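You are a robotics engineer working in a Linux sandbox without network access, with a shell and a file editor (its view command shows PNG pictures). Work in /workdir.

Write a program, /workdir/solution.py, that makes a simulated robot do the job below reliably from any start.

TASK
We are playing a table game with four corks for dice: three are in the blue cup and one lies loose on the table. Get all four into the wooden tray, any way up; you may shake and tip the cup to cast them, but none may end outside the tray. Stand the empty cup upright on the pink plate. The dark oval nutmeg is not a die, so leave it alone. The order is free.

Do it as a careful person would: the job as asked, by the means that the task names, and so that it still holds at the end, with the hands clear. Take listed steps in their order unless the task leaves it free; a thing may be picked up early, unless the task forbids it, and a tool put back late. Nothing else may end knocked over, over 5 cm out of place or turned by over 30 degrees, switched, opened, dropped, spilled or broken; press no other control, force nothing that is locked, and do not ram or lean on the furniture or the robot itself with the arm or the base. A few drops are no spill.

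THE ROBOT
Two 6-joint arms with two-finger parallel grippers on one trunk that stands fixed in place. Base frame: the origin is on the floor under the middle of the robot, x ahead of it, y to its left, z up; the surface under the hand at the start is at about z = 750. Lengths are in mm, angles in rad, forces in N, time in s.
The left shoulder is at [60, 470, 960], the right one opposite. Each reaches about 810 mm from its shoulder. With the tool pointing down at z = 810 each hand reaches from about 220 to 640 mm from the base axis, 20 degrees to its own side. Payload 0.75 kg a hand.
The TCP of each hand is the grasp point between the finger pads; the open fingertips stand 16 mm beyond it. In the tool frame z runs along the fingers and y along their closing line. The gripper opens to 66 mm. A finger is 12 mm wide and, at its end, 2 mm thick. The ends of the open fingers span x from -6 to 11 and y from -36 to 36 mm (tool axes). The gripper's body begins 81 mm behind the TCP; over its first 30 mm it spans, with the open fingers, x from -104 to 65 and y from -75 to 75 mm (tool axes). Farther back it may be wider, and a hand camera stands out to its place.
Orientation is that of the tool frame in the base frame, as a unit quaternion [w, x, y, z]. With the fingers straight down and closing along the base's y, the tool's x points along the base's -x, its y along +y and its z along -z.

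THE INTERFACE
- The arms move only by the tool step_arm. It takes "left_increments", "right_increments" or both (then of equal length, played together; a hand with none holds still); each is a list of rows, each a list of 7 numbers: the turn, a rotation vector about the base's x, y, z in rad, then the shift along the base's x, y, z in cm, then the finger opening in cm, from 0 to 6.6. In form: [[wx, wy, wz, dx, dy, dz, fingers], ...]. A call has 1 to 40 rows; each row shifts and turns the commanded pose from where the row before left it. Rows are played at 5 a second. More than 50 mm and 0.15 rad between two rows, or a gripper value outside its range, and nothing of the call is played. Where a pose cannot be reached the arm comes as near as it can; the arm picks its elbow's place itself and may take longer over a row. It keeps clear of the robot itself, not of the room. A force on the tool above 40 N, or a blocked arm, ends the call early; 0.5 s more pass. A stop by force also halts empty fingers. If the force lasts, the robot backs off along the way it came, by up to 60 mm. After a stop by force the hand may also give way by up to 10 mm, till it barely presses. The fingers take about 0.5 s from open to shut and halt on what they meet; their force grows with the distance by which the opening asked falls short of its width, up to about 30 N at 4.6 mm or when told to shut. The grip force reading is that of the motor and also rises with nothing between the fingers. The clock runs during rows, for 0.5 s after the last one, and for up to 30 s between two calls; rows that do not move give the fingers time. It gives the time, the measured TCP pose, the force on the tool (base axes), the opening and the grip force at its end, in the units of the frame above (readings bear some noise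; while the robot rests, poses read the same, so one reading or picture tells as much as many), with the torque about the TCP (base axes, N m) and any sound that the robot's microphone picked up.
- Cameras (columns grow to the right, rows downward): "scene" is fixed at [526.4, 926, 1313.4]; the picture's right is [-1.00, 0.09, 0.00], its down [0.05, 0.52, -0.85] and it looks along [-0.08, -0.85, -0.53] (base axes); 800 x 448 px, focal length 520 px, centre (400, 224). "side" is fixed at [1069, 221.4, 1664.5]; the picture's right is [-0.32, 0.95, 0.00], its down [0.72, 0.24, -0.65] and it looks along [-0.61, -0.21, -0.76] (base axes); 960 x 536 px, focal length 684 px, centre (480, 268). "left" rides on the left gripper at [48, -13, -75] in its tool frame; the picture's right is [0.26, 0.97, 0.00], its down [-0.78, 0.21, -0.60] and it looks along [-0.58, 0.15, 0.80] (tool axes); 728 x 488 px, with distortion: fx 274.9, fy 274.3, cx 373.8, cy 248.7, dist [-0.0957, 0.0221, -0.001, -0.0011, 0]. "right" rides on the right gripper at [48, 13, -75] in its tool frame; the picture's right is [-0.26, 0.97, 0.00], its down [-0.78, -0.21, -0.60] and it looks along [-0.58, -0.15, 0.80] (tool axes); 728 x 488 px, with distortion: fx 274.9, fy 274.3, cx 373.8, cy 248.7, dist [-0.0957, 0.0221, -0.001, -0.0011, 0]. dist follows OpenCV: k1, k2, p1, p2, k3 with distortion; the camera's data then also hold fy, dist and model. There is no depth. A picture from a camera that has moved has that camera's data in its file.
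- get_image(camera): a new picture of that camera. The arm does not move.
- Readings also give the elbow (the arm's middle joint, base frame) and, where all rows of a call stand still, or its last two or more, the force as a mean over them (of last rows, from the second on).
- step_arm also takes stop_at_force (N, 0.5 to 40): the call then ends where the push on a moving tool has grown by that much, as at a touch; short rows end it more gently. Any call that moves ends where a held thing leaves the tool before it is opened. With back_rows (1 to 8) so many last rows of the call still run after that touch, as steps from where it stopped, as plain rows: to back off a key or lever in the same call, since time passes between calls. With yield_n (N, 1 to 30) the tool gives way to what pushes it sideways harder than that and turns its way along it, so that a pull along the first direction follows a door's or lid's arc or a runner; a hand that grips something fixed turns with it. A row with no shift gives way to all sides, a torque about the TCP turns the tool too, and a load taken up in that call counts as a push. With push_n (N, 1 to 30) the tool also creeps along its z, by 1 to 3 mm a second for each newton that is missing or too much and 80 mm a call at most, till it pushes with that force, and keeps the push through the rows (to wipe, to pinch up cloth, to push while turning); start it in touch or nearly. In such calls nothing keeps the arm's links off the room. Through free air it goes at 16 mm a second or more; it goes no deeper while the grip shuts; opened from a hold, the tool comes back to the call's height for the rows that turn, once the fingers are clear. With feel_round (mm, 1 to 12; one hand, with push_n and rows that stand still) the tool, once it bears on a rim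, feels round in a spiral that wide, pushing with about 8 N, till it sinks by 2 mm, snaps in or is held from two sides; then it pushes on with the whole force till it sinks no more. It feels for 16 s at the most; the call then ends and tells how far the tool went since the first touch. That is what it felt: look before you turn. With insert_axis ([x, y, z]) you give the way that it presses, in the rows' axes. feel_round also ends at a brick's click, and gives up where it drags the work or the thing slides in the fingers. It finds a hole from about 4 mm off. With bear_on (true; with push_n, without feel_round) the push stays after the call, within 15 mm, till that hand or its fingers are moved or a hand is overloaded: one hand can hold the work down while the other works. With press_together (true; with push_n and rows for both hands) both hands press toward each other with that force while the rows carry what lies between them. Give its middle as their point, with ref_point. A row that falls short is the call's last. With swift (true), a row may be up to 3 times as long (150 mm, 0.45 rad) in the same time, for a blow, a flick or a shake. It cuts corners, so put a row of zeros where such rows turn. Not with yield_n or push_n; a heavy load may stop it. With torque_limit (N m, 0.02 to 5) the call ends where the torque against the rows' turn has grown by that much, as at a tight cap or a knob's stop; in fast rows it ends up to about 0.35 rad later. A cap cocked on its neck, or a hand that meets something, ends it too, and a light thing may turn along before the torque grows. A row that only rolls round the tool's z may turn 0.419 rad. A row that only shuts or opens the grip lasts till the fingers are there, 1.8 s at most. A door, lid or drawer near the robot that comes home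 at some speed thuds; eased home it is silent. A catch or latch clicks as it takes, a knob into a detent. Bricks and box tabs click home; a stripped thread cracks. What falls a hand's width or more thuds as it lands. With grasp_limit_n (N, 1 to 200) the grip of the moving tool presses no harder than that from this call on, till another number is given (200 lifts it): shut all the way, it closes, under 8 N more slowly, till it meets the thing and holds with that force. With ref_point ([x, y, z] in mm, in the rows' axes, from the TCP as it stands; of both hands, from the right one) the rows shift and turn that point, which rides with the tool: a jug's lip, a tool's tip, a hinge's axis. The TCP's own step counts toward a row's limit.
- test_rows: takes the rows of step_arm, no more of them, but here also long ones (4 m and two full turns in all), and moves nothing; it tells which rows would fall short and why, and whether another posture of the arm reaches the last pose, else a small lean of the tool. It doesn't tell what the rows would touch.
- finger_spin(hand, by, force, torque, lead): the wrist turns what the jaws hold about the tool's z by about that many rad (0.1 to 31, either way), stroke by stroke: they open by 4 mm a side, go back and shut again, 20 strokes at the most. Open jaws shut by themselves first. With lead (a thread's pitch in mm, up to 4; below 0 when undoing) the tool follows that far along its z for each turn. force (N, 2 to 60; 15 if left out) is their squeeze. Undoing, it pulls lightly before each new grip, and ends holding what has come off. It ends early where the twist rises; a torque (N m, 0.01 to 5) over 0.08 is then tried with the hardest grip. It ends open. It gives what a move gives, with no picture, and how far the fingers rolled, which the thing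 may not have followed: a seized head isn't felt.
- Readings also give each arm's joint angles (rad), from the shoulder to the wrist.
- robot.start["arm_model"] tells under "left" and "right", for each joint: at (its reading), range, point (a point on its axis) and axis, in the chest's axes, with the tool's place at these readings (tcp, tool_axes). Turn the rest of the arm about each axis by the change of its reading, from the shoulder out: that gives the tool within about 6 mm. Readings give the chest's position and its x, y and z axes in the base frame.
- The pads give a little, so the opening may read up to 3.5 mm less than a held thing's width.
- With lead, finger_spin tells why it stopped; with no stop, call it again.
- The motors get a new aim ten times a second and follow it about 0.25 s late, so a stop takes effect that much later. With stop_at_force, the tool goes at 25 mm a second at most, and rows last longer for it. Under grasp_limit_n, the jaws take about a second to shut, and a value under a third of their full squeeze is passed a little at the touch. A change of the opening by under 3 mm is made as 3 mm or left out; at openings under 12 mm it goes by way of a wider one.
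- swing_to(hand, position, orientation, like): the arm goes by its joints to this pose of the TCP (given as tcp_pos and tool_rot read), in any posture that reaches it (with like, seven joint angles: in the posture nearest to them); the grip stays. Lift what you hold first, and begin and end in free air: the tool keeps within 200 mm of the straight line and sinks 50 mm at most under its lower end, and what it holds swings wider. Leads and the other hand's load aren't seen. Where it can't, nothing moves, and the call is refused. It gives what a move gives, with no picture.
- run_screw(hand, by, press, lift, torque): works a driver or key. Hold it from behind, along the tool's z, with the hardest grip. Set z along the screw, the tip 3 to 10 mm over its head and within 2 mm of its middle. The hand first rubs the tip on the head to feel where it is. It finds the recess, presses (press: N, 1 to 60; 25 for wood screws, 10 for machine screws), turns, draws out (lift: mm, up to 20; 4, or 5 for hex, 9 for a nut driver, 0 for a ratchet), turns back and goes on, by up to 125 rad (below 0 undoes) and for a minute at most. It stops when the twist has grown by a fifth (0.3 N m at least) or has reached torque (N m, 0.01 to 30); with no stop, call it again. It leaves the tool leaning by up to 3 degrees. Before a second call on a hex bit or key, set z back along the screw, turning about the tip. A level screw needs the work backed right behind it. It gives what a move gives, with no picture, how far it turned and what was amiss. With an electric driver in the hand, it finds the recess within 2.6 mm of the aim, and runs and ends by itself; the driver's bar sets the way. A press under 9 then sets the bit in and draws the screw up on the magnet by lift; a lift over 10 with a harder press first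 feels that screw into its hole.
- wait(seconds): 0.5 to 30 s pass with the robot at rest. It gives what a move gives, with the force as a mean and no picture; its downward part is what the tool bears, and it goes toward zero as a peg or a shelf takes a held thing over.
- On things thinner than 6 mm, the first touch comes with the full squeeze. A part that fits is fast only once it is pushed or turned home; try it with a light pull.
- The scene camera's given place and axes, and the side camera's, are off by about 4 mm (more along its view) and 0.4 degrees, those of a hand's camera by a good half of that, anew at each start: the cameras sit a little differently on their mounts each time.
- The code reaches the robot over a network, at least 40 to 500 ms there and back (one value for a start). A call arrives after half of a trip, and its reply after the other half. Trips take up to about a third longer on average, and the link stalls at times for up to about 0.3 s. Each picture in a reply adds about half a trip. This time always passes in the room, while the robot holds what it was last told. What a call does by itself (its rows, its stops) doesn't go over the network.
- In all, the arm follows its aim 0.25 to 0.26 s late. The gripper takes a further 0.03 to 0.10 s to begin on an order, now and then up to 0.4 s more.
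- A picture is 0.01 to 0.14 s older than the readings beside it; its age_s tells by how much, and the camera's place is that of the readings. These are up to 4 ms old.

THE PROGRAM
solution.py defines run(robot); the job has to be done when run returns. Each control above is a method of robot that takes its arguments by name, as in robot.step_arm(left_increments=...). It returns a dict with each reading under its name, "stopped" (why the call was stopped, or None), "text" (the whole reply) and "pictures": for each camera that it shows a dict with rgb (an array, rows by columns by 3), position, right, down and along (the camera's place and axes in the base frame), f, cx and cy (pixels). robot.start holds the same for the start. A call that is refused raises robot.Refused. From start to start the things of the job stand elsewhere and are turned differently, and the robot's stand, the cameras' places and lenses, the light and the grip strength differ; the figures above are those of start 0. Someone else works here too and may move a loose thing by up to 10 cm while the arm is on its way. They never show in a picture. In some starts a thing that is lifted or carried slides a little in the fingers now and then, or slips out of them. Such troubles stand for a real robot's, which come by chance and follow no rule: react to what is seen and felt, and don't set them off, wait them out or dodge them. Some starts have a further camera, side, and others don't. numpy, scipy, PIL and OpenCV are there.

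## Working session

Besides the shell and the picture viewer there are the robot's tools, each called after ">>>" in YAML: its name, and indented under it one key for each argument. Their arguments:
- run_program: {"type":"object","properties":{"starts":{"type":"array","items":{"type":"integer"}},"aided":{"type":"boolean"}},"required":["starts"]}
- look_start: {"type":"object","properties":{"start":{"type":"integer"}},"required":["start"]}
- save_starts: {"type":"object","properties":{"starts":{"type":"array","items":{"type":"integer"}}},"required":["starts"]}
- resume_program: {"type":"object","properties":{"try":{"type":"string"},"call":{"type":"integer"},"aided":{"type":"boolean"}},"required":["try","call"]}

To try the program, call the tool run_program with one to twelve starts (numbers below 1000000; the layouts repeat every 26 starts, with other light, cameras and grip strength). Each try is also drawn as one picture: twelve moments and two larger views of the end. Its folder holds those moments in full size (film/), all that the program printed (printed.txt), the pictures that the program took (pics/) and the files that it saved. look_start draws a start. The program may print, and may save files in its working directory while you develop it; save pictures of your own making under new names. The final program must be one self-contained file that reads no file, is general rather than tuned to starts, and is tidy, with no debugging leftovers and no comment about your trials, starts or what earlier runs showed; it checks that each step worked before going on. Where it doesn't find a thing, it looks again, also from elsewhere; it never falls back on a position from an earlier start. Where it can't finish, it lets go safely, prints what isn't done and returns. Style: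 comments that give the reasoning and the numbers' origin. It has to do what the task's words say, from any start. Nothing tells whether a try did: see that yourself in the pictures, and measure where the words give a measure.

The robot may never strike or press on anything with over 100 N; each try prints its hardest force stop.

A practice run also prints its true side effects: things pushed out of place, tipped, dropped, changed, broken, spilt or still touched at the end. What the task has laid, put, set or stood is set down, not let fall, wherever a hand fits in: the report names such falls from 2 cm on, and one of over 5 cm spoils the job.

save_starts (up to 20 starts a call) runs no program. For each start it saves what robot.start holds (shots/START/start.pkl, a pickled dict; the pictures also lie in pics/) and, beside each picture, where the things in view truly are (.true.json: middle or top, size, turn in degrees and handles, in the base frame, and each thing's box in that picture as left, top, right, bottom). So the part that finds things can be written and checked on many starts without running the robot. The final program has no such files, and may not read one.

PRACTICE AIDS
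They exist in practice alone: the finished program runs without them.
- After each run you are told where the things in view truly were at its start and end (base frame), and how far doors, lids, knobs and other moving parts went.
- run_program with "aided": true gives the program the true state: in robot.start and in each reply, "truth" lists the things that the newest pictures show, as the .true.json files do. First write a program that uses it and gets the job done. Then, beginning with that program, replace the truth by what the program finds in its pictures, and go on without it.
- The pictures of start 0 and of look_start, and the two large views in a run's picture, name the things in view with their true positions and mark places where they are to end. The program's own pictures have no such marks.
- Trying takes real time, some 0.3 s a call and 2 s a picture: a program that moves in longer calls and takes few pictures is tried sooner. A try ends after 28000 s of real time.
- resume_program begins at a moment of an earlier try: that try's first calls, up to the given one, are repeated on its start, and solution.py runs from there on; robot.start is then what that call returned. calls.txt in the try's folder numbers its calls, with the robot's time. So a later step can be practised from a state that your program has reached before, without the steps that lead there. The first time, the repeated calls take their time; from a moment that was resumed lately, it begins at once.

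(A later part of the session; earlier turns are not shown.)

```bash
        lowest = (place + rotation @ [10, 0, 16])[2] - (cork.place[2] - cork.rest_height)
        place -= rotation[:, 2] * max(0.0, 2 - lowest) / np.cos(tilt)
        return Pose(place, tilt, wrap(yaw - arm.bearing(place)))

    def plan_cork(self, arm, cork):
        bearing, obstacles, plans = arm.bearing(cork.place), self.obstacles(cork), []
        skews = wrap(cork.yaw - bearing + np.arange(4) * np.pi / 2) if cork.lying else np.linspace(-1.2, 1.2, 9)
        for skew, tilt in product(skews[np.abs(skews) < 1.7], (0.15, 0.3, 0.45, 0.6, 0.75, 0.9)):
            grasp = self.cork_grasp(arm, cork, bearing + skew, tilt)
            poses = [grasp, arm.backed(grasp, 45), arm.backed(grasp, 110), arm.backed(grasp, 0, 40), arm.backed(grasp, 0, 110)]
            room = clearance(np.concatenate([arm.body(pose, 44) for pose in poses]), obstacles)
            plans.append((min(room, 15) - 4 * abs(skew) - 10 * abs(tilt - 0.45), room, bearing + skew, tilt, poses))
        for _, room, yaw, tilt, poses in sorted(plans, key=lambda plan: -plan[0]):
            if room > 2 and all(joints is not None and joints[4] > 0.2 for joints in map(arm.solve, poses)):
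                return yaw, tilt
        return None

    def pick_cork(self, arm, cork, yaw, tilt):
        grasp = self.cork_grasp(arm, cork, yaw, tilt)
        arm.swing(arm.backed(grasp, 110, 50))
        arm.opening = 44
        for back in (110, 40, 0):
            if back:
                arm.move(arm.backed(grasp, back))
            else:
                arm.settle(grasp)
            found = self.world.corks(self.look(arm), cork.place, 20)
            if not found:
                raise Stuck("the cork is not where it was seen")
            cork = found[0]
            grasp = self.cork_grasp(arm, cork, yaw, tilt)
        if length(grasp.place - arm.place) > 3.5:
            arm.settle(grasp)
        arm.grip(0)
        if not 12 < arm.gap < 32:
            raise Stuck("the fingers missed the cork")
        return grasp

    def lay_cork(self, arm, grasp):
        tray = self.world.tray
        spots = grid(tray.place, 260, 15) + UP * Tray.FLOOR
        spots = spots[tray.room(spots) > 65]
        for spot in sorted(spots, key=lambda spot: apart(spot, grasp.place) + apart(spot, arm.shoulder)):
            release = Pose(spot + UP * (grasp.place[2] - self.world.ground(grasp.place) + 3), max(grasp.tilt, 0.45))
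            over = arm.backed(release, 0, 95)
            if clearance(arm.body(release, 44), self.obstacles()) > 15 and arm.solve(over) is not None:
                break
        else:
            raise Stuck("no free spot in the tray is within reach")
        arm.move(arm.backed(grasp, 0, 105), over)
        if arm.gap < 12:
            raise Stuck("the cork slipped from the fingers")
        arm.move(release, speed=70)
        arm.grip(40)
        arm.move(arm.backed(release, 40, 10), arm.backed(release, 80, 80))

    def cup_grasp(self, arm, place, yaw=None):
        out = heading(arm.bearing(place) + np.pi if yaw is None else yaw)
        tcp = place + self.CUP_HOLD[0] * out + self.CUP_HOLD[1] * UP
        return Pose(tcp, self.CUP_TILT, 0.0 if yaw is None else wrap(yaw + np.pi - arm.bearing(tcp)))

    def pick_cup(self, arm):
        world = self.world
        grasp = self.cup_grasp(arm, world.cup.place, world.cup.yaw)
        arm.swing(arm.backed(grasp, 90, 90)._replace(skew=0.0))
        arm.opening = 44
        for back, up in ((90, 45), (45, 20), (0, 0)):
            if back:
                arm.move(arm.backed(grasp, back, up))
            else:
                arm.settle(grasp)
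            before = world.cup.place
            if Cup not in self.look(arm).seen or apart(world.cup.place, before) > 15:
                raise Stuck("the cup is not where it was seen")
            grasp = self.cup_grasp(arm, world.cup.place, world.cup.yaw)
        if length(grasp.place - arm.place) > 2.5:
            arm.settle(grasp)
        arm.grip(14, 0)
        if not 2.5 < arm.gap < 12:
            raise Stuck("the fingers missed the cup's handle")
        world.forget(Cup)
        return grasp

    def cast(self, arm, grasp):
        tray = self.world.tray
        spots = grid(tray.place, 160, 10)
        spots = spots[tray.room(spots) > 115]
        near = np.min([apart(spots, cork.place) for cork in self.corks] + [np.full(len(spots), 90)], 0)
        spot = spots[np.argmin(apart(spots, tray.place) + 2 * np.maximum(apart(spots, arm.shoulder) - 680, 0) - 3 * near)]
        over = arm.backed(self.cup_grasp(arm, spot), 0, 88)
        arm.move(arm.backed(grasp, 0, 30), arm.backed(grasp, 0, 85)._replace(skew=0.0), speed=50)
        self.look(arm)
        arm.move(over, speed=80)
        self.look(arm)
        tipped = over._replace(roll=-2.8)
        arm.move(tipped, arm.backed(tipped, 0, 35))
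        self.look(arm)
        arm.move(arm.backed(over, 0, 35))

    def stand_cup(self, arm):
        world = self.world
        down = self.cup_grasp(arm, world.plate.place + Plate.WELL * UP)
        radius = apart(down.place, arm.shoulder)
        arm.move(down._replace(place=arm.polar(arm.bearing(down.place), min(radius - 130, 600), 885)))
        self.look(arm)
        down = self.cup_grasp(arm, world.plate.place + Plate.WELL * UP)
        arm.move(arm.backed(down, 40, 30))
        self.look(arm)
        down = self.cup_grasp(arm, world.plate.place + Plate.WELL * UP)
        arm.move(arm.backed(down, 0, 20), arm.backed(down, 0, -1), speed=40)
        self.look(arm)
        arm.grip(14, 40)
        world.learn(Cup(world.plate.place + Plate.WELL * UP, arm.bearing(down.place) + np.pi))
        arm.move(arm.backed(down, 50, 5), arm.backed(down, 130, 70))

    def do(self):
        world, arm = self.world, self.left
        for camera in self.fixed:
            world.take_in(camera, self.robot.start["pictures"][camera.name])
        self.right.swing(Pose(self.right.polar(0.0, 270, 1080), 0.0))
        self.survey()
        for cork in [cork for cork in self.corks if world.tray.room(cork.place) < 0]:
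            self.lay_cork(arm, self.pick_cork(arm, cork, *self.plan_cork(arm, cork)))
        self.survey()
        self.cast(arm, self.pick_cup(arm))
        self.stand_cup(arm)
        self.survey()


def run(robot):
    Job(robot).do()
E
cat > src/z_harness.py <<'E'


# ======== development harness (not part of the final program)
import pickle as _pk, time as _tm, traceback as _tb, builtins as _bi
np.set_printoptions(precision=1, suppress=True, linewidth=200)
_LOG = [None]
def _log(*a):
    if _LOG[0] == 'stdout': _bi.print(*a); return
    with open('log.txt', 'a') as f: _bi.print(*a, file=f)
def print(*a):
    _log('PRINT', *a)
    if _LOG[0] != 'stdout': _bi.print(*a)
class _Rec:
    def __init__(s, r):
        s.r = r; s.Refused = r.Refused; s.calls = []; s.last = set()
        s.start = dict(r.start)
        if NOSIDE: s.start['pictures'] = {k: v for k, v in r.start['pictures'].items() if k != 'side'}
        s.truth(s.start)
    def truth(s, o):
        T = {(t['name'][:4], *[int(v) for v in t['centre']], int(t['tilt']), int(t['yaw'])) for t in o.get('truth') or [] if 'centre' in t}
        if T - s.last: _log('      TRUE', *[' '.join(map(str, t)) + ';' for t in sorted(T - s.last)])
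        s.last |= T
    def __getattr__(s, n):
        def f(**kw):
            try: o = getattr(s.r, n)(**kw)
            except s.r.Refused as e:
                s.calls.append((n, kw, str(e))); _log('  REFUSED', n, e); raise
            s.calls.append((n, kw, dict(o)))
            if 't' in o:
                h = kw.get('hand') or ('right' if 'right_increments' in kw else 'left')
                extra = [l for l in o['text'].split('\n') if not l.startswith(('left_', 'right_', 'chest', 't:', 'left joints', 'right joints', 'truth'))]
                _log(f"  {len(s.calls)} {n[:5]} {h[0]} t{o['t']}", np.array(o[h + '_tcp_pos']).round().astype(int), 'q', np.degrees(o[h + '_joint angles'])[[0,1,3,4,5,6]].round().astype(int), 'F', np.round(o[h + '_contact_force']).astype(int), 'gap', o[h + '_finger_gap'], o['stopped'] or '', extra or '')
            s.truth(o)
            return o
        return f
def _wrap(c, n, show):
    g = getattr(c, n, None)
    if g is None: return
    def f(*a, **k):
        t = _tm.process_time(); r = g(*a, **k); show(r, _tm.process_time() - t, *a); return r
    setattr(c, n, f)
def _enter(c, n):
    g = getattr(c, n)
    def f(*a, **k):
        _log('>', n)
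        try: return g(*a, **k)
        except Stuck as e: _log('< STUCK', n, e); raise
    setattr(c, n, f)
_VIEWS = []
def _ti(v, t, w, cam, pic):
    import copy
    v.things = [copy.deepcopy(x) for x in w.things]; v.cam = cam.name; v.found = []
    if _LOG[0] == 'stdout': _VIEWS.append(v)
    _log(f'    look{len(_VIEWS) - 1 if _VIEWS else ""} {cam.name} {t:.1f}s', *[f"{type(x).__name__}{'' if type(x) in v.seen else '?'}{x.place}{np.degrees(x.yaw) % 360:.0f} s%.2f/%.2f" % v.support(x, w.things) for x in w.things], 'H' if Handle in v.seen else '')
_wrap(World, 'take_in', _ti)
def _ck(r, t, w, v, *a):
    v.found = getattr(v, 'found', []) + r
    _log(f'    corks {t:.1f}s', *[f'{c.place} {np.degrees(c.tilt):.0f} {np.degrees(wrap(c.yaw)):.0f} s{c.support:.2f};' for c in r])
_wrap(World, 'corks', _ck)
_wrap(World, 'cup_is_empty', lambda r, t, *a: r is not None and _log('    empty', r))
_wrap(Arm, 'settle', lambda r, t, arm, pose, *a: _log('    settled', arm.place - pose.place, 'at', pose.place, np.round(pose[1:], 2).tolist()))
for _n in 'survey pick_cork lay_cork pick_cup cast stand_cup recover turn_cup right_cup search_wide'.split():
    if hasattr(Job, _n): _enter(Job, _n)
_run = run
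def run(robot):
    r = _Rec(robot)
    try: _run(r)
    except Exception:
        _log(_tb.format_exc()); _bi.print('EXC', _tb.format_exc()[-200:])
    finally:
        if _LOG[0] != 'stdout': _pk.dump((r.start, r.calls), open('rec.pkl', 'wb'))
E
cat > build.sh <<'E'
#!/bin/bash
# build.sh dev|noside|final
cd /workdir
cat src/a_vision.py src/b_world.py src/c_arm.py src/d_job.py > core.py
cp core.py solution.py
if [ "$1" != final ]; then echo "NOSIDE = $([ "$1" = noside ] && echo True || echo False)" >> solution.py; [ -n "$2" ] && cat $2 >> solution.py; cat src/z_harness.py >> solution.py; fi
python3 -c "import ast;ast.parse(open('solution.py').read())"
E
chmod +x build.sh; ./build.sh noside
cat > t1.py <<'E'
from core import *
import tr,time,sys
np.set_printoptions(precision=1,suppress=True,linewidth=170)
def truth(s):
    o={}
    for t in tr.truth(s):
        a=np.radians(t['yaw']);n=t['name']
        if n=='teacup':o[Cup]=np.r_[(np.array(t['centre'])-13.5*heading(a))[:2],750,a]
        if n=='side plate':o[Plate]=np.r_[t['centre'][:2],750,0]
        if n=='serving tray':o[Tray]=np.r_[t['top'][:2],750,a]
    return o
if __name__=='__main__':
  for s in range(int(sys.argv[1]),int(sys.argv[2])):
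    st=tr.start(s);T=truth(s)
    for n in('scene',):
        c=FixedCamera(n,st['pictures'][n]);w=World([c]);t=time.time();v=w.take_in(c,st['pictures'][n])
        print(s,n,'%.1fs'%(time.time()-t),*[f'{k.__name__} '+(f'{apart(w.known[k].place,T[k][:3]):.0f}mm {np.degrees(wrap((w.known[k].yaw-T[k][3])*(1+(k is Tray)))/(1+(k is Tray))):.0f}d s{v.support(w.known[k],w.things)[0]:.2f}' if k in w.known else 'NONE') for k in(Cup,Plate,Tray)],Handle in v.seen)
E
export OMP_NUM_THREADS=1; python3 t1.py 0 20 > /tmp/a & python3 t1.py 20 40 > /tmp/b; wait; cat /tmp/a /tmp/b
```

```text
0 scene 2.7s Cup 4mm 3d s0.82 Plate 6mm 0d s0.89 Tray 3mm 0d s0.90 True
1 scene 2.3s Cup 5mm -50d s0.79 Plate 5mm -0d s0.85 Tray 6mm 1d s0.86 False
2 scene 2.4s Cup 8mm -73d s0.90 Plate 7mm 0d s0.84 Tray 9mm 0d s0.90 True
3 scene 2.5s Cup 1mm -1d s0.81 Plate 2mm -0d s0.96 Tray 1mm -0d s0.90 True
4 scene 2.3s Cup 13mm 3d s0.85 Plate NONE Tray 13mm 1d s0.89 True
5 scene 2.8s Cup 10mm 126d s0.84 Plate 11mm -0d s0.96 Tray 7mm -1d s0.79 True
6 scene 2.5s Cup 12mm 0d s0.79 Plate 14mm -0d s0.95 Tray 7mm 0d s0.84 True
7 scene 2.3s Cup 9mm 111d s0.81 Plate 8mm -0d s0.94 Tray 6mm 1d s0.91 True
8 scene 2.0s Cup 8mm 6d s0.83 Plate 8mm 0d s0.94 Tray 2mm 0d s0.88 True
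9 scene 2.9s Cup 4mm 2d s0.81 Plate 5mm 0d s0.90 Tray 4mm 0d s0.91 True
10 scene 2.0s Cup 10mm -77d s0.71 Plate 9mm -0d s0.78 Tray 8mm -0d s0.84 True
11 scene 2.8s Cup 2mm 4d s0.84 Plate 4mm 0d s0.89 Tray 2mm -0d s0.94 True
12 scene 2.4s Cup 10mm -62d s0.86 Plate 10mm -0d s0.78 Tray 11mm 0d s0.90 True
13 scene 2.8s Cup 3mm 0d s0.85 Plate 6mm 0d s0.76 Tray 2mm -1d s0.77 True
14 scene 2.4s Cup 7mm -75d s0.86 Plate 7mm 0d s0.84 Tray 7mm 0d s0.85 True
15 scene 2.8s Cup 4mm -92d s0.75 Plate 7mm 0d s0.84 Tray 6mm 0d s0.84 True
16 scene 2.7s Cup 11mm 1d s0.81 Plate NONE Tray 10mm -0d s0.93 True
17 scene 2.8s Cup 4mm -86d s0.80 Plate 4mm 0d s0.87 Tray 4mm 0d s0.87 True
18 scene 3.0s Cup 3mm 54d s0.90 Plate 4mm 0d s0.96 Tray 5mm 0d s0.86 True
19 scene 2.5s Cup 3mm -1d s0.80 Plate 3mm 0d s0.94 Tray 3mm -0d s0.88 True
20 scene 2.3s Cup 14mm -1d s0.82 Plate 14mm -0d s0.94 Tray 13mm -1d s0.86 True
21 scene 1.7s Cup 7mm 1d s0.73 Plate 6mm 0d s0.75 Tray 8mm -0d s0.84 True
22 scene 2.4s Cup 6mm 145d s0.84 Plate 6mm 0d s0.96 Tray 2mm -0d s0.83 True
23 scene 2.0s Cup 3mm 1d s0.73 Plate 2mm 0d s0.80 Tray 2mm 0d s0.75 True
24 scene 2.8s Cup 4mm 133d s0.86 Plate 7mm 0d s0.96 Tray 2mm 1d s0.91 True
25 scene 2.8s Cup 4mm -25d s0.76 Plate 6mm 0d s0.87 Tray 5mm 0d s0.78 True
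26 scene 3.2s Cup 5mm 4d s0.88 Plate NONE Tray 3mm 0d s0.91 True
27 scene 2.5s Cup 10mm 3d s0.76 Plate 8mm 0d s0.87 Tray 10mm 0d s0.77 True
28 scene 2.8s Cup 2mm 1d s0.87 Plate 3mm 0d s0.96 Tray 3mm 0d s0.94 True
29 scene 2.7s Cup 4mm 77d s0.84 Plate 7mm 0d s0.96 Tray 3mm -0d s0.93 True
30 scene 2.6s Cup 12mm 1d s0.82 Plate 11mm 0d s0.87 Tray 10mm 0d s0.84 True
31 scene 2.5s Cup 4mm 5d s0.79 Plate 4mm 0d s0.94 Tray 2mm -0d s0.91 True
32 scene 2.3s Cup 2mm 129d s0.79 Plate 3mm 0d s0.96 Tray 2mm 0d s0.90 True
33 scene 2.5s Cup 5mm -67d s0.83 Plate 4mm 0d s0.83 Tray 6mm 0d s0.85 True
34 scene 2.4s Cup 9mm -83d s0.80 Plate 8mm 0d s0.86 Tray 6mm 0d s0.91 True
35 scene 2.5s Cup 10mm 0d s0.81 Plate 11mm 0d s0.93 Tray 11mm -0d s0.91 True
36 scene 2.9s Cup 6mm 140d s0.80 Plate 7mm 0d s0.97 Tray 4mm -0d s0.81 True
37 scene 1.9s Cup 3mm 138d s0.85 Plate 3mm 0d s0.92 Tray 2mm 0d s0.94 True
38 scene 2.4s Cup 3mm 2d s0.81 Plate 2mm 0d s0.85 Tray 4mm 0d s0.76 True
39 scene 2.0s Cup 9mm -21d s0.69 Plate 7mm 0d s0.87 Tray 4mm 0d s0.82 True
```

```bash
cd /workdir && ls -la . src runs | head -100 && cat build.sh && wc -l src/*
```

```text
.:
total 256
drwxr-xr-x  8 agent agent  4096 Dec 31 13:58 .
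drwxr-xr-x 22 root  root   4096 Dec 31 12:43 ..
-rwxr-xr-x  1 agent agent   393 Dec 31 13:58 build.sh
-rw-r--r--  1 agent agent  2539 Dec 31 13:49 cal.py
-rw-r--r--  1 agent agent  1291 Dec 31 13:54 cal2.py
-rw-r--r--  1 agent agent  2200 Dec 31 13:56 cal3.py
-rw-r--r--  1 agent agent 53216 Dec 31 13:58 core.py
-rw-r--r--  1 agent agent  2859 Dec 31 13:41 dev.py
-rw-r--r--  1 agent agent   867 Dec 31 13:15 e1.py
-rw-r--r--  1 agent agent  1757 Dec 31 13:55 e2.py
-rw-r--r--  1 agent agent  4164 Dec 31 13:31 exlib.py
-rw-r--r--  1 agent agent 48216 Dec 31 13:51 gt.pkl
-rw-r--r--  1 agent agent  2182 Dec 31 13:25 kin.py
-rw-r--r--  1 agent agent   809 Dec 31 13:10 mont.py
drwxr-xr-x  2 agent agent  4096 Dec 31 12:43 pics
drwxr-xr-x 19 agent agent  4096 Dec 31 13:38 runs
drwxr-xr-x 42 agent agent  4096 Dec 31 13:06 shots
-rw-r--r--  1 agent agent 56819 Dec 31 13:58 solution.py
drwxr-xr-x  2 agent agent  4096 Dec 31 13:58 src
drwxr-xr-x  3 agent agent  4096 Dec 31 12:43 start0
-rw-r--r--  1 agent agent   956 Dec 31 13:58 t1.py
-rw-r--r--  1 agent agent   864 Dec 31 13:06 tr.py
drwxr-xr-x  2 agent agent  4096 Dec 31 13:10 v
-rw-r--r--  1 agent agent 10555 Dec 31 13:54 vis.py
-rw-r--r--  1 agent agent   586 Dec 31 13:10 z.py

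runs:
total 76
drwxr-xr-x 19 agent agent 4096 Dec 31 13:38 .
drwxr-xr-x  8 agent agent 4096 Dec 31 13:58 ..
drwxr-xr-x  4 agent agent 4096 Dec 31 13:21 003_start0
drwxr-xr-x  4 agent agent 4096 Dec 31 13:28 004_start0
drwxr-xr-x  4 agent agent 4096 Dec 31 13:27 004_start3
drwxr-xr-x  4 agent agent 4096 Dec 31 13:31 005_start0
drwxr-xr-x  4 agent agent 4096 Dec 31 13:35 006_start0
drwxr-xr-x  4 agent agent 4096 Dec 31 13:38 007_start1
drwxr-xr-x  4 agent agent 4096 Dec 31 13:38 007_start10
drwxr-xr-x  4 agent agent 4096 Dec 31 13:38 007_start14
drwxr-xr-x  4 agent agent 4096 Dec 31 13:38 007_start17
drwxr-xr-x  4 agent agent 4096 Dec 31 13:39 007_start18
drwxr-xr-x  4 agent agent 4096 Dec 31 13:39 007_start2
drwxr-xr-x  4 agent agent 4096 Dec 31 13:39 007_start21
drwxr-xr-x  4 agent agent 4096 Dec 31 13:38 007_start22
drwxr-xr-x  4 agent agent 4096 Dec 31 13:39 007_start24
drwxr-xr-x  4 agent agent 4096 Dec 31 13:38 007_start3
drwxr-xr-x  4 agent agent 4096 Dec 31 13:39 007_start5
drwxr-xr-x  4 agent agent 4096 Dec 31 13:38 007_start7

src:
total 72
drwxr-xr-x 2 agent agent  4096 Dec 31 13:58 .
drwxr-xr-x 8 agent agent  4096 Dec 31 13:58 ..
-rw-r--r-- 1 agent agent 19173 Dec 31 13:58 a_vision.py
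-rw-r--r-- 1 agent agent 13799 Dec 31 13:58 b_world.py
-rw-r--r-- 1 agent agent 11857 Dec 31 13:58 c_arm.py
-rw-r--r-- 1 agent agent  8387 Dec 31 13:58 d_job.py
-rw-r--r-- 1 agent agent  3589 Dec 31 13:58 z_harness.py
#!/bin/bash
# build.sh dev|noside|final
cd /workdir
cat src/a_vision.py src/b_world.py src/c_arm.py src/d_job.py > core.py
cp core.py solution.py
if [ "$1" != final ]; then echo "NOSIDE = $([ "$1" = noside ] && echo True || echo False)" >> solution.py; [ -n "$2" ] && cat $2 >> solution.py; cat src/z_harness.py >> solution.py; fi
python3 -c "import ast;ast.parse(open('solution.py').read())"
  447 src/a_vision.py
  281 src/b_world.py
  225 src/c_arm.py
  182 src/d_job.py
   71 src/z_harness.py
 1206 total
```

```bash
cd /workdir && cat src/a_vision.py
```

```text
"""Get four corks into the tray and stand the empty cup on the plate.

The loose cork is picked up and set down in the tray. The cup is wider than the jaws,
so it is pinched by its handle, rolled over low above the tray and stood on the plate.

Things are found by fitting their known outlines to edges in the pictures. The same fit
tells where the hand truly is, which the motors' readings miss by up to 3 cm, and a Kalman
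filter carries that from picture to picture. After each step the table is looked over
again, and what is seen decides the next step.

Lengths are in mm and angles in rad, in the base frame unless noted.
"""
from collections import namedtuple
from itertools import product

import cv2
import numpy as np
from scipy.linalg import block_diag
from scipy.spatial import ConvexHull
from scipy.spatial.transform import Rotation

UP = np.array([0.0, 0.0, 1.0])
TABLE = 750.0


class Stuck(Exception):
    """A step did not work; the message tells which."""


# ---------------------------------------------------------------- geometry

def turn(vector):
    return cv2.Rodrigues(np.asarray(vector, float))[0]


def turn_vector(matrix):
    return Rotation.from_matrix(matrix).as_rotvec()


def length(v):
    return np.linalg.norm(v, axis=-1)


def unit(v):
    return v / (length(v)[..., None] + 1e-9)


def apart(a, b):
    """Level distance."""
    return length((a - b)[..., :2])


def wrap(angle):
    return (angle + np.pi) % (2 * np.pi) - np.pi


def heading(angle):
    return np.stack([np.cos(angle), np.sin(angle), np.zeros_like(angle)], -1)


def spokes(count):
    return heading(np.arange(count) * 2 * np.pi / count)


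def grid(middle, reach, step):
    """Level grid of places within reach of middle."""
    ticks = np.arange(-(reach // step), reach // step + 1) * step
    shifts = np.stack(np.meshgrid(ticks, ticks, [0.0]), -1).reshape(-1, 3)
    return middle + shifts[length(shifts) <= reach]


def solid(corners):
    """A convex body, as the planes of its faces."""
    return np.unique(ConvexHull(np.array(corners, float)).equations.round(4), axis=0)


def placed(faces, rotation, origin):
    normals = faces[:, :3] @ rotation.T
    return np.c_[normals, faces[:, 3] - normals @ origin]


def clearance(points, solids):
    """Lower bound of the gap between the points and the solids."""
    return min((points @ faces[:, :3].T + faces[:, 3]).max(1).min() for faces in solids)


def hidden(points, eye, solids):
    """Which points a solid hides. Solids are shrunk by 1.5 so as not to hide their own edges."""
    result = np.zeros(len(points), bool)
    for faces in solids:
        at_point = points @ faces[:, :3].T + faces[:, 3] + 1.5
        slope = (eye - points) @ faces[:, :3].T
        cut = -at_point / np.where(slope == 0, 1e-9, slope)
        enters = np.where(slope < 0, cut, 0).max(1, initial=0)
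        result |= enters < np.where(slope >= 0, cut, 1).min(1, initial=1)
    return result


# ---------------------------------------------------------------- outlines

# Colour cues, as weights on log RGB: their steps across an edge depend on neither
# exposure nor colour cast. PINK is balanced to read alike on light and on brown wood.
LIGHT = np.array([0.4, 0.5, 0.1])
BLUE = np.array([-1.0, 0.0, 1.0])
PINK = np.array([1.0, -1.55, 0.55])
TAN = np.array([0.5, 0.5, -1.0])

# An outline is an array of edge points. Each has a place, the edge's direction there,
# the side toward which its colour cue drops, and that cue.
POINT, ALONG, OUTWARD, CUE = range(4)


def edge_points(*fields):
    return np.stack(np.broadcast_arrays(*fields), -2).astype(float)


def line(a, b, outward, cue, step):
    a, b = np.array(a, float), np.array(b, float)
    count = max(2, int(length(b - a) / step))
    return edge_points(a + np.outer((np.arange(count) + 0.5) / count, b - a), unit(b - a), outward, cue)


def ring(radius, z, count, cue):
    out = spokes(count)
    return edge_points(out * radius + z * UP, np.cross(UP, out), out, cue)


def flanks(low, high, eye, cue):
    """The two lines where a cone between two (radius, z) turns away from the eye."""
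    slope = (high[0] - low[0]) / (high[1] - low[1])
    cosine = (low[0] + slope * (eye[2] - low[1])) / max(length(eye[:2]), 1e-6)
    if abs(cosine) > 0.95:
        return []
    sides = heading(np.arctan2(eye[1], eye[0]) + np.array([1, -1]) * np.arccos(cosine))
    return [line(out * low[0] + UP * low[1], out * high[0] + UP * high[1], out - slope * UP, cue, 4)
            for out in sides]


def near_side(rim, slope, eye):
    """Which points of a cone's rim lie on the part of its wall that faces the eye."""
    return np.sum((rim[:, OUTWARD] - slope * UP) * (eye - rim[:, POINT]), 1) > 0


class Thing:
    """A rigid thing with state (x, y, z, yaw). All sizes were measured in calibrated pictures."""
    shapes = ()
    tilt = 0.0
    DOUBT = (40.0, 40.0, 1.0, 0.3)  # of a newly found thing: it rests on a known level

    def __init__(self, place=(0, 0, 0), yaw=0.0):
        self.state = np.array([*place, yaw], float)

    @property
    def place(self):
        return self.state[:3].copy()

    @property
    def yaw(self):
        return self.state[3]

    @property
    def rotation(self):
        return turn(UP * self.yaw) @ turn([0, self.tilt, 0])

    def solids(self):
        return [placed(shape, self.rotation, self.place) for shape in self.shapes]

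    def outline(self, eye):
        rotation = self.rotation
        edges = np.concatenate(self.edges((eye - self.place) @ rotation))
        edges[:, :CUE] = edges[:, :CUE] @ rotation.T
        edges[:, POINT] += self.place
        return edges

    def likely(self, view, places):
        """A quick test that spares most places the comparison with the outline."""
        return view.shows(view.project(places))


class Plate(Thing):
    RADIUS, HEIGHT, WELL = 88.0, 13.5, 7.0
    shapes = [solid(np.r_[spokes(16) * 60, spokes(16) * RADIUS + HEIGHT * UP])]

    def edges(self, eye):
        return [ring(self.RADIUS, self.HEIGHT, 48, PINK)]

    def likely(self, view, places):
        inner, outer = (view.colours(places[:, None] + spokes(8) * r + self.HEIGHT * UP) @ PINK for r in (65, 115))
        return np.median(inner, 1) > np.median(outer, 1) + 0.04


class Cup(Thing):
    """Its origin is the middle of the foot, and its yaw points along the handle."""
    RADIUS, HEIGHT, FOOT, TUBE = 42.8, 65.7, 20.0, 3.4
    BELLY = (36.5, 28.0)
    HANDLE = np.array([[46, 0, 57.5], [54, 0, 57.5], [62, 0, 53], [64.5, 0, 43], [60, 0, 33]])
    shapes = [solid(np.r_[spokes(20) * FOOT, spokes(20) * BELLY[0] + BELLY[1] * UP,
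                          spokes(20) * RADIUS + HEIGHT * UP])]
    handle_shape = solid(list(product((35, 70), (-4, 4), (22, 61))))

    def edges(self, eye):
        rim = ring(self.RADIUS, self.HEIGHT, 48, BLUE)
        near = near_side(rim, 0.1, eye)
        if eye[2] > self.HEIGHT + 8:
            rim[near, CUE] = LIGHT + 0.5 * BLUE  # the lit rim against the duller outer wall
        else:
            rim = rim[near]
            rim[:, OUTWARD] = UP
        parts = [rim] + flanks(self.BELLY, (self.RADIUS - 0.5, self.HEIGHT), eye, BLUE - 0.3 * LIGHT)
        return parts + self.handle_edges(eye)

    def handle_edges(self, eye):
        parts = []
        for a, b in zip(self.HANDLE, self.HANDLE[1:]):
            side = unit(np.cross(b - a, eye - a)) * self.TUBE
            parts += [line(a + s, b + s, s, BLUE, 3) for s in (side, -side)]
        return parts

    def likely(self, view, places):
        inner, outer = (view.colours(places[:, None] + spokes(8) * r + self.HEIGHT * UP) @ BLUE for r in (30, 90))
        return (np.median(inner, 1) > 0.05) & (np.median(inner, 1) > np.median(outer, 1) + 0.2)


class Handle(Cup):
    """The handle alone, to find which way it points."""

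    def edges(self, eye):
        return self.handle_edges(eye)


class Tray(Thing):
    """Its long side lies along its yaw. The end walls rise to a crest in the middle."""
    LONG, WIDE, WALL = 229.2, 153.8, 9.8  # half length, half width, wall thickness
    FLOOR, SIDE, END, CREST = 9.0, 43.3, 60.7, 81.0  # three heights, half width of the crest
    shapes = ([solid(list(product((-229, 229), (s * 144, s * 154), (0, 43)))) for s in (1, -1)]
              + [solid([[s * x, t * y, z] for x in (219, 229) for t in (1, -1)
                        for y, z in ((154, 0), (154, 43), (81, 61))]) for s in (1, -1)])

    def edges(self, eye):
        # Light comes from above, so every upright face is darker than the level one it meets.
        parts = []
        for out, (far, half) in zip(spokes(4), [(self.LONG, self.WIDE), (self.WIDE, self.LONG)] * 2):
            frame = np.array([out, np.cross(UP, out), UP])
            inner, span = far - self.WALL, half - self.WALL
            top = [(-span, self.SIDE), (span, self.SIDE)]
            if far == self.LONG:
                top[1:1] = [(-self.CREST, self.END), (self.CREST, self.END)]
            runs = []
            if eye @ out > far + 15:
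                runs = [(far, top, -UP, LIGHT), (far, [(-half, 0), (half, 0)], out, -LIGHT)]
            elif eye @ out < inner - 15:
                runs = [(inner, top, -UP, LIGHT), (far, top, out + UP, TAN - 0.5 * LIGHT),
                        (inner, [(-span, self.FLOOR), (span, self.FLOOR)], UP, LIGHT)]
            for depth, corners, outward, cue in runs:
                points = np.array([(depth, *corner) for corner in corners]) @ frame
                parts += [line(a, b, outward, cue, 14) for a, b in zip(points, points[1:])]
        return parts

    def room(self, places):
        """How far the places lie within the inner walls; below zero outside."""
        local = np.abs((places - self.place) @ self.rotation)
        return np.minimum(self.LONG - local[..., 0], self.WIDE - local[..., 1]) - self.WALL


class Cork(Thing):
    """A blunt cone about its middle; with tilt 0 the wide end is up."""
    WIDE, NARROW, HALF = 11.0, 8.7, 14.0
    SLOPE = (WIDE - NARROW) / (2 * HALF)
    LYING = np.pi / 2 - SLOPE
    DOUBT = (10.0, 10.0, 1.5, 0.5)
    shapes = [solid(np.r_[spokes(10) * NARROW - HALF * UP, spokes(10) * WIDE + HALF * UP])]

    def __init__(self, place=(0, 0, 0), yaw=0.0, tilt=0.0):
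        super().__init__(place, yaw)
        self.tilt = tilt
        self.lying = tilt == self.LYING
        self.rest_height = (self.WIDE + self.NARROW) / 2 if self.lying else self.HALF

    def edges(self, eye):
        darker = 0.5 * TAN - LIGHT
        parts = flanks((self.NARROW, -self.HALF), (self.WIDE, self.HALF), eye, darker)
        for radius, z in ((self.WIDE, self.HALF), (self.NARROW, -self.HALF)):
            rim = ring(radius, z, 18, darker)
            near = near_side(rim, self.SLOPE, eye)
            if (eye[2] - z) * z <= 0:  # this end faces away
                rim = rim[near]
            elif self.lying:  # an upright end face is darker than the lit back
                rim[near, CUE] = -LIGHT
            else:  # the lit top is nearly as light as the wood, but more tan
                rim[near, CUE] = LIGHT
                rim[~near, CUE] = 1.5 * TAN - 0.7 * LIGHT
            parts.append(rim)
        return parts

    def likely(self, view, places):
        across = spokes(8) @ view.axes
        inner, outer = (view.colours(places[:, None] + across * r) @ LIGHT for r in (8, 24))
        return inner.min(1) < np.median(outer, 1) - 0.15


class Fingers(Thing):
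    """In the tool frame: the two straight edges of each finger that its hand's camera sees."""
    DOUBT = (3.0, 3.0, 3.0, 1e-4)
    # Cross-sections of a finger: z, span in x, thickness.
    SECTIONS = ((16, (-4, 10), 3), (-15, (-13, 15), 16), (-35, (-20, 20), 32), (-60, (-28, 26), 42))
    EDGE_ENDS = np.array([[9.2, 2, 13], [14.9, 14.3, -15], [-2.5, 0.2, 13], [-17.8, 4.4, -30]])

    def __init__(self, gap):
        super().__init__()
        self.gap = gap

    def corners(self, side, margin=0.0):
        return [[x + np.sign(x) * margin, side * (self.gap / 2 + y), z + margin]
                for z, span, thickness in self.SECTIONS for x in span for y in (-margin, thickness + margin)]

    def edges(self, eye):
        parts = []
        for side in (1, -1):
            a, b, c, d = (self.EDGE_ENDS + [0, self.gap / 2, 0]) * [1, side, 1]
            parts += [line(a, b, [1, side, 0.5], -LIGHT, 2.5), line(c, d, [0, -side, 0], -LIGHT, 3.5)]
        return parts


# ---------------------------------------------------------------- pictures

class View:
    """A picture, with the best present guess of where its camera was."""

    def __init__(self, picture):
        rgb = np.asarray(picture["rgb"], np.float32)
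        self.log = np.log(cv2.GaussianBlur(rgb, (0, 0), 0.7) + 20)  # 20 tames the grain in the dark
        self.size = np.array(rgb.shape[1::-1])
        self.eye = np.array(picture["position"], float)
        self.axes = np.array([picture[key] for key in ("right", "down", "along")], float)
        self.focal = np.array([picture["f"], picture.get("fy", picture["f"])])
        self.centre = np.array([picture["cx"], picture["cy"]])
        self.dist = np.array(picture.get("dist", np.zeros(5)), float)
        self.free = np.zeros(rgb.shape[:2], bool)
        self.free[3:-3, 3:-3] = True

    def mask_out(self, solids):
        """Ignore the pixels that these solids cover."""
        coarse = np.stack(np.meshgrid(*(np.arange(1.5, n, 4) for n in self.size)), -1)
        covered = hidden(self.eye + 300 * self.rays(coarse), self.eye, solids).reshape(coarse.shape[:2])
        self.free &= cv2.resize(covered.astype(np.float32), tuple(self.size)) < 0.5

    def project(self, points):
        local = (points - self.eye) @ self.axes.T
        flat = np.clip(local[..., :2] / np.maximum(local[..., 2:], 1.0), -4, 4)
        k1, k2, p1, p2, k3 = self.dist
        r2 = np.sum(flat * flat, -1, keepdims=True)
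        gain = 1 + r2 * (k1 + r2 * (k2 + r2 * k3)) + 2 * (flat @ [p2, p1])[..., None]
        return (flat * gain + r2 * [p2, p1]) * self.focal + self.centre

    def rays(self, pixels):
        flat = (np.reshape(pixels, (-1, 1, 2)) - self.centre) / self.focal
        flat = cv2.undistortPoints(flat, np.eye(3), self.dist)[:, 0]
        return np.c_[flat, np.ones(len(flat))] @ self.axes

    def scale(self, place):
        """Pixels a mm."""
        return self.focal[0] / max((place - self.eye) @ self.axes[2], 30.0)

    def shows(self, pixels):
        index = np.clip(np.rint(pixels), 0, self.size - 1).astype(int)
        return self.free[index[..., 1], index[..., 0]]

    def sample(self, pixels):
        """Log RGB at a table of pixels; in chunks, since remap takes under 32768 rows."""
        return np.concatenate([cv2.remap(self.log, chunk.astype(np.float32), None, cv2.INTER_LINEAR,
                                         borderMode=cv2.BORDER_REPLICATE)
                               for chunk in np.array_split(pixels, 1 + len(pixels) // 30000)])

    def colours(self, points):
        return self.sample(self.project(points))

    def visible(self, thing, others=()):
        """The part of a thing's outline that should show, and its share of the whole."""
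        edges = thing.outline(self.eye)
        edges = edges[~hidden(edges[:, POINT], self.eye, thing.solids())]
        solids = [faces for other in others if other is not thing for faces in other.solids()]
        seen = self.shows(self.project(edges[:, POINT])) & ~hidden(edges[:, POINT], self.eye, solids)
        return edges[seen], seen.sum() / max(len(seen), 1)

    def normals(self, edges):
        """Pixels of the edge points, and the direction across each in which its cue drops."""
        pixels = self.project(edges[:, POINT])
        along, outward = (self.project(edges[:, POINT] + 0.5 * unit(edges[:, k])) - pixels for k in (ALONG, OUTWARD))
        normals = unit(along)[:, ::-1] * [1, -1]
        return pixels, normals * np.sign(np.sum(normals * outward, 1, keepdims=True))

    def measure(self, edges, spread):
        """Look for each edge point within about spread pixels.

        Gives how many pixels off it lies, how sure that is (0 to 1), and the pixels
        that it moves for each mm along x, y and z.
        """
        pixels, normals = self.normals(edges)
        reach = np.ceil(2.5 * spread) + 2
        steps = np.arange(-reach, reach + 0.1, 0.5)
        cue = np.einsum("nsc,nc->ns", self.sample(pixels[:, None] + normals[:, None] * steps[:, None]), edges[:, CUE])
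        drop = np.maximum(cue[:, :-4] - cue[:, 4:], 0)  # over two pixels
        before, drop, after, steps = drop[:, :-2], drop[:, 1:-1], drop[:, 2:], steps[3:-3]
        peaks = drop * (drop >= np.maximum(before, after))
        best = np.arange(len(edges)), np.argmax(peaks ** 2 * np.exp(-0.5 * (steps / spread) ** 2), 1)
        bend = np.maximum(2 * drop[best] - before[best] - after[best], 1e-6)
        offsets = steps[best[1]] + np.clip(0.25 * (after[best] - before[best]) / bend, -0.5, 0.5)
        moved = self.project(edges[:, None, POINT] + 0.1 * np.eye(3)) - pixels[:, None]
        # Wood grain makes steps of about 0.03, the things' edges of 0.1 and more.
        return offsets, np.minimum(peaks[best] / 0.1, 1) ** 2, np.einsum("nkc,nc->nk", moved, normals) / 0.1

    def support(self, thing, others=()):
        """The share of a thing's showing outline that has an edge under it, and the share that shows."""
        edges, share = self.visible(thing, others)
        if len(edges) < 8:
            return 0.0, 0.0
        slack = 1.0 + 0.7 * self.scale(thing.place)  # a pixel of blur and 0.7 mm of model error
        offsets, sure, _ = self.measure(edges, slack)
        return float(np.mean(sure * np.exp(-0.5 * (offsets / slack) ** 2))), share

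    def sweep(self, thing, places, step):
        """Rough score, up to 1, of the thing's outline at each place of a grid with this step."""
        scores = np.zeros(len(places))
        if not len(places):
            return scores
        # An outline changes slowly with the line of sight, so one serves a whole cell of places.
        cells = np.floor(places[:, :2] / (0.25 * length(places - self.eye).min())) @ [1000, 1]
        for cell in np.unique(cells):
            members = cells == cell
            thing.state[:3] = places[members].mean(0)
            edges = thing.outline(self.eye)
            edges = edges[~hidden(edges[:, POINT], self.eye, thing.solids())]
            edges = edges[::1 + len(edges) // 60]
            if len(edges) < 8:
                continue
            across = self.normals(edges)[1] * max(1.2, 0.6 * step * self.scale(thing.place))
            pixels = self.project(edges[:, POINT] + (places[members] - thing.place)[:, None])
            scores[members] = self.agreement(pixels, across, edges[:, CUE])
        return scores

    def agreement(self, pixels, across, cues):
        """For each row of outline pixels, how well the cues drop across them."""
        drop = np.sum((self.sample(pixels - across) - self.sample(pixels + across)) * cues, -1)
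        seen = self.shows(pixels)
        return np.sum(seen * np.clip(drop / 0.25, -0.5, 1), 1) / np.maximum(seen.sum(1), 0.6 * len(cues))
```

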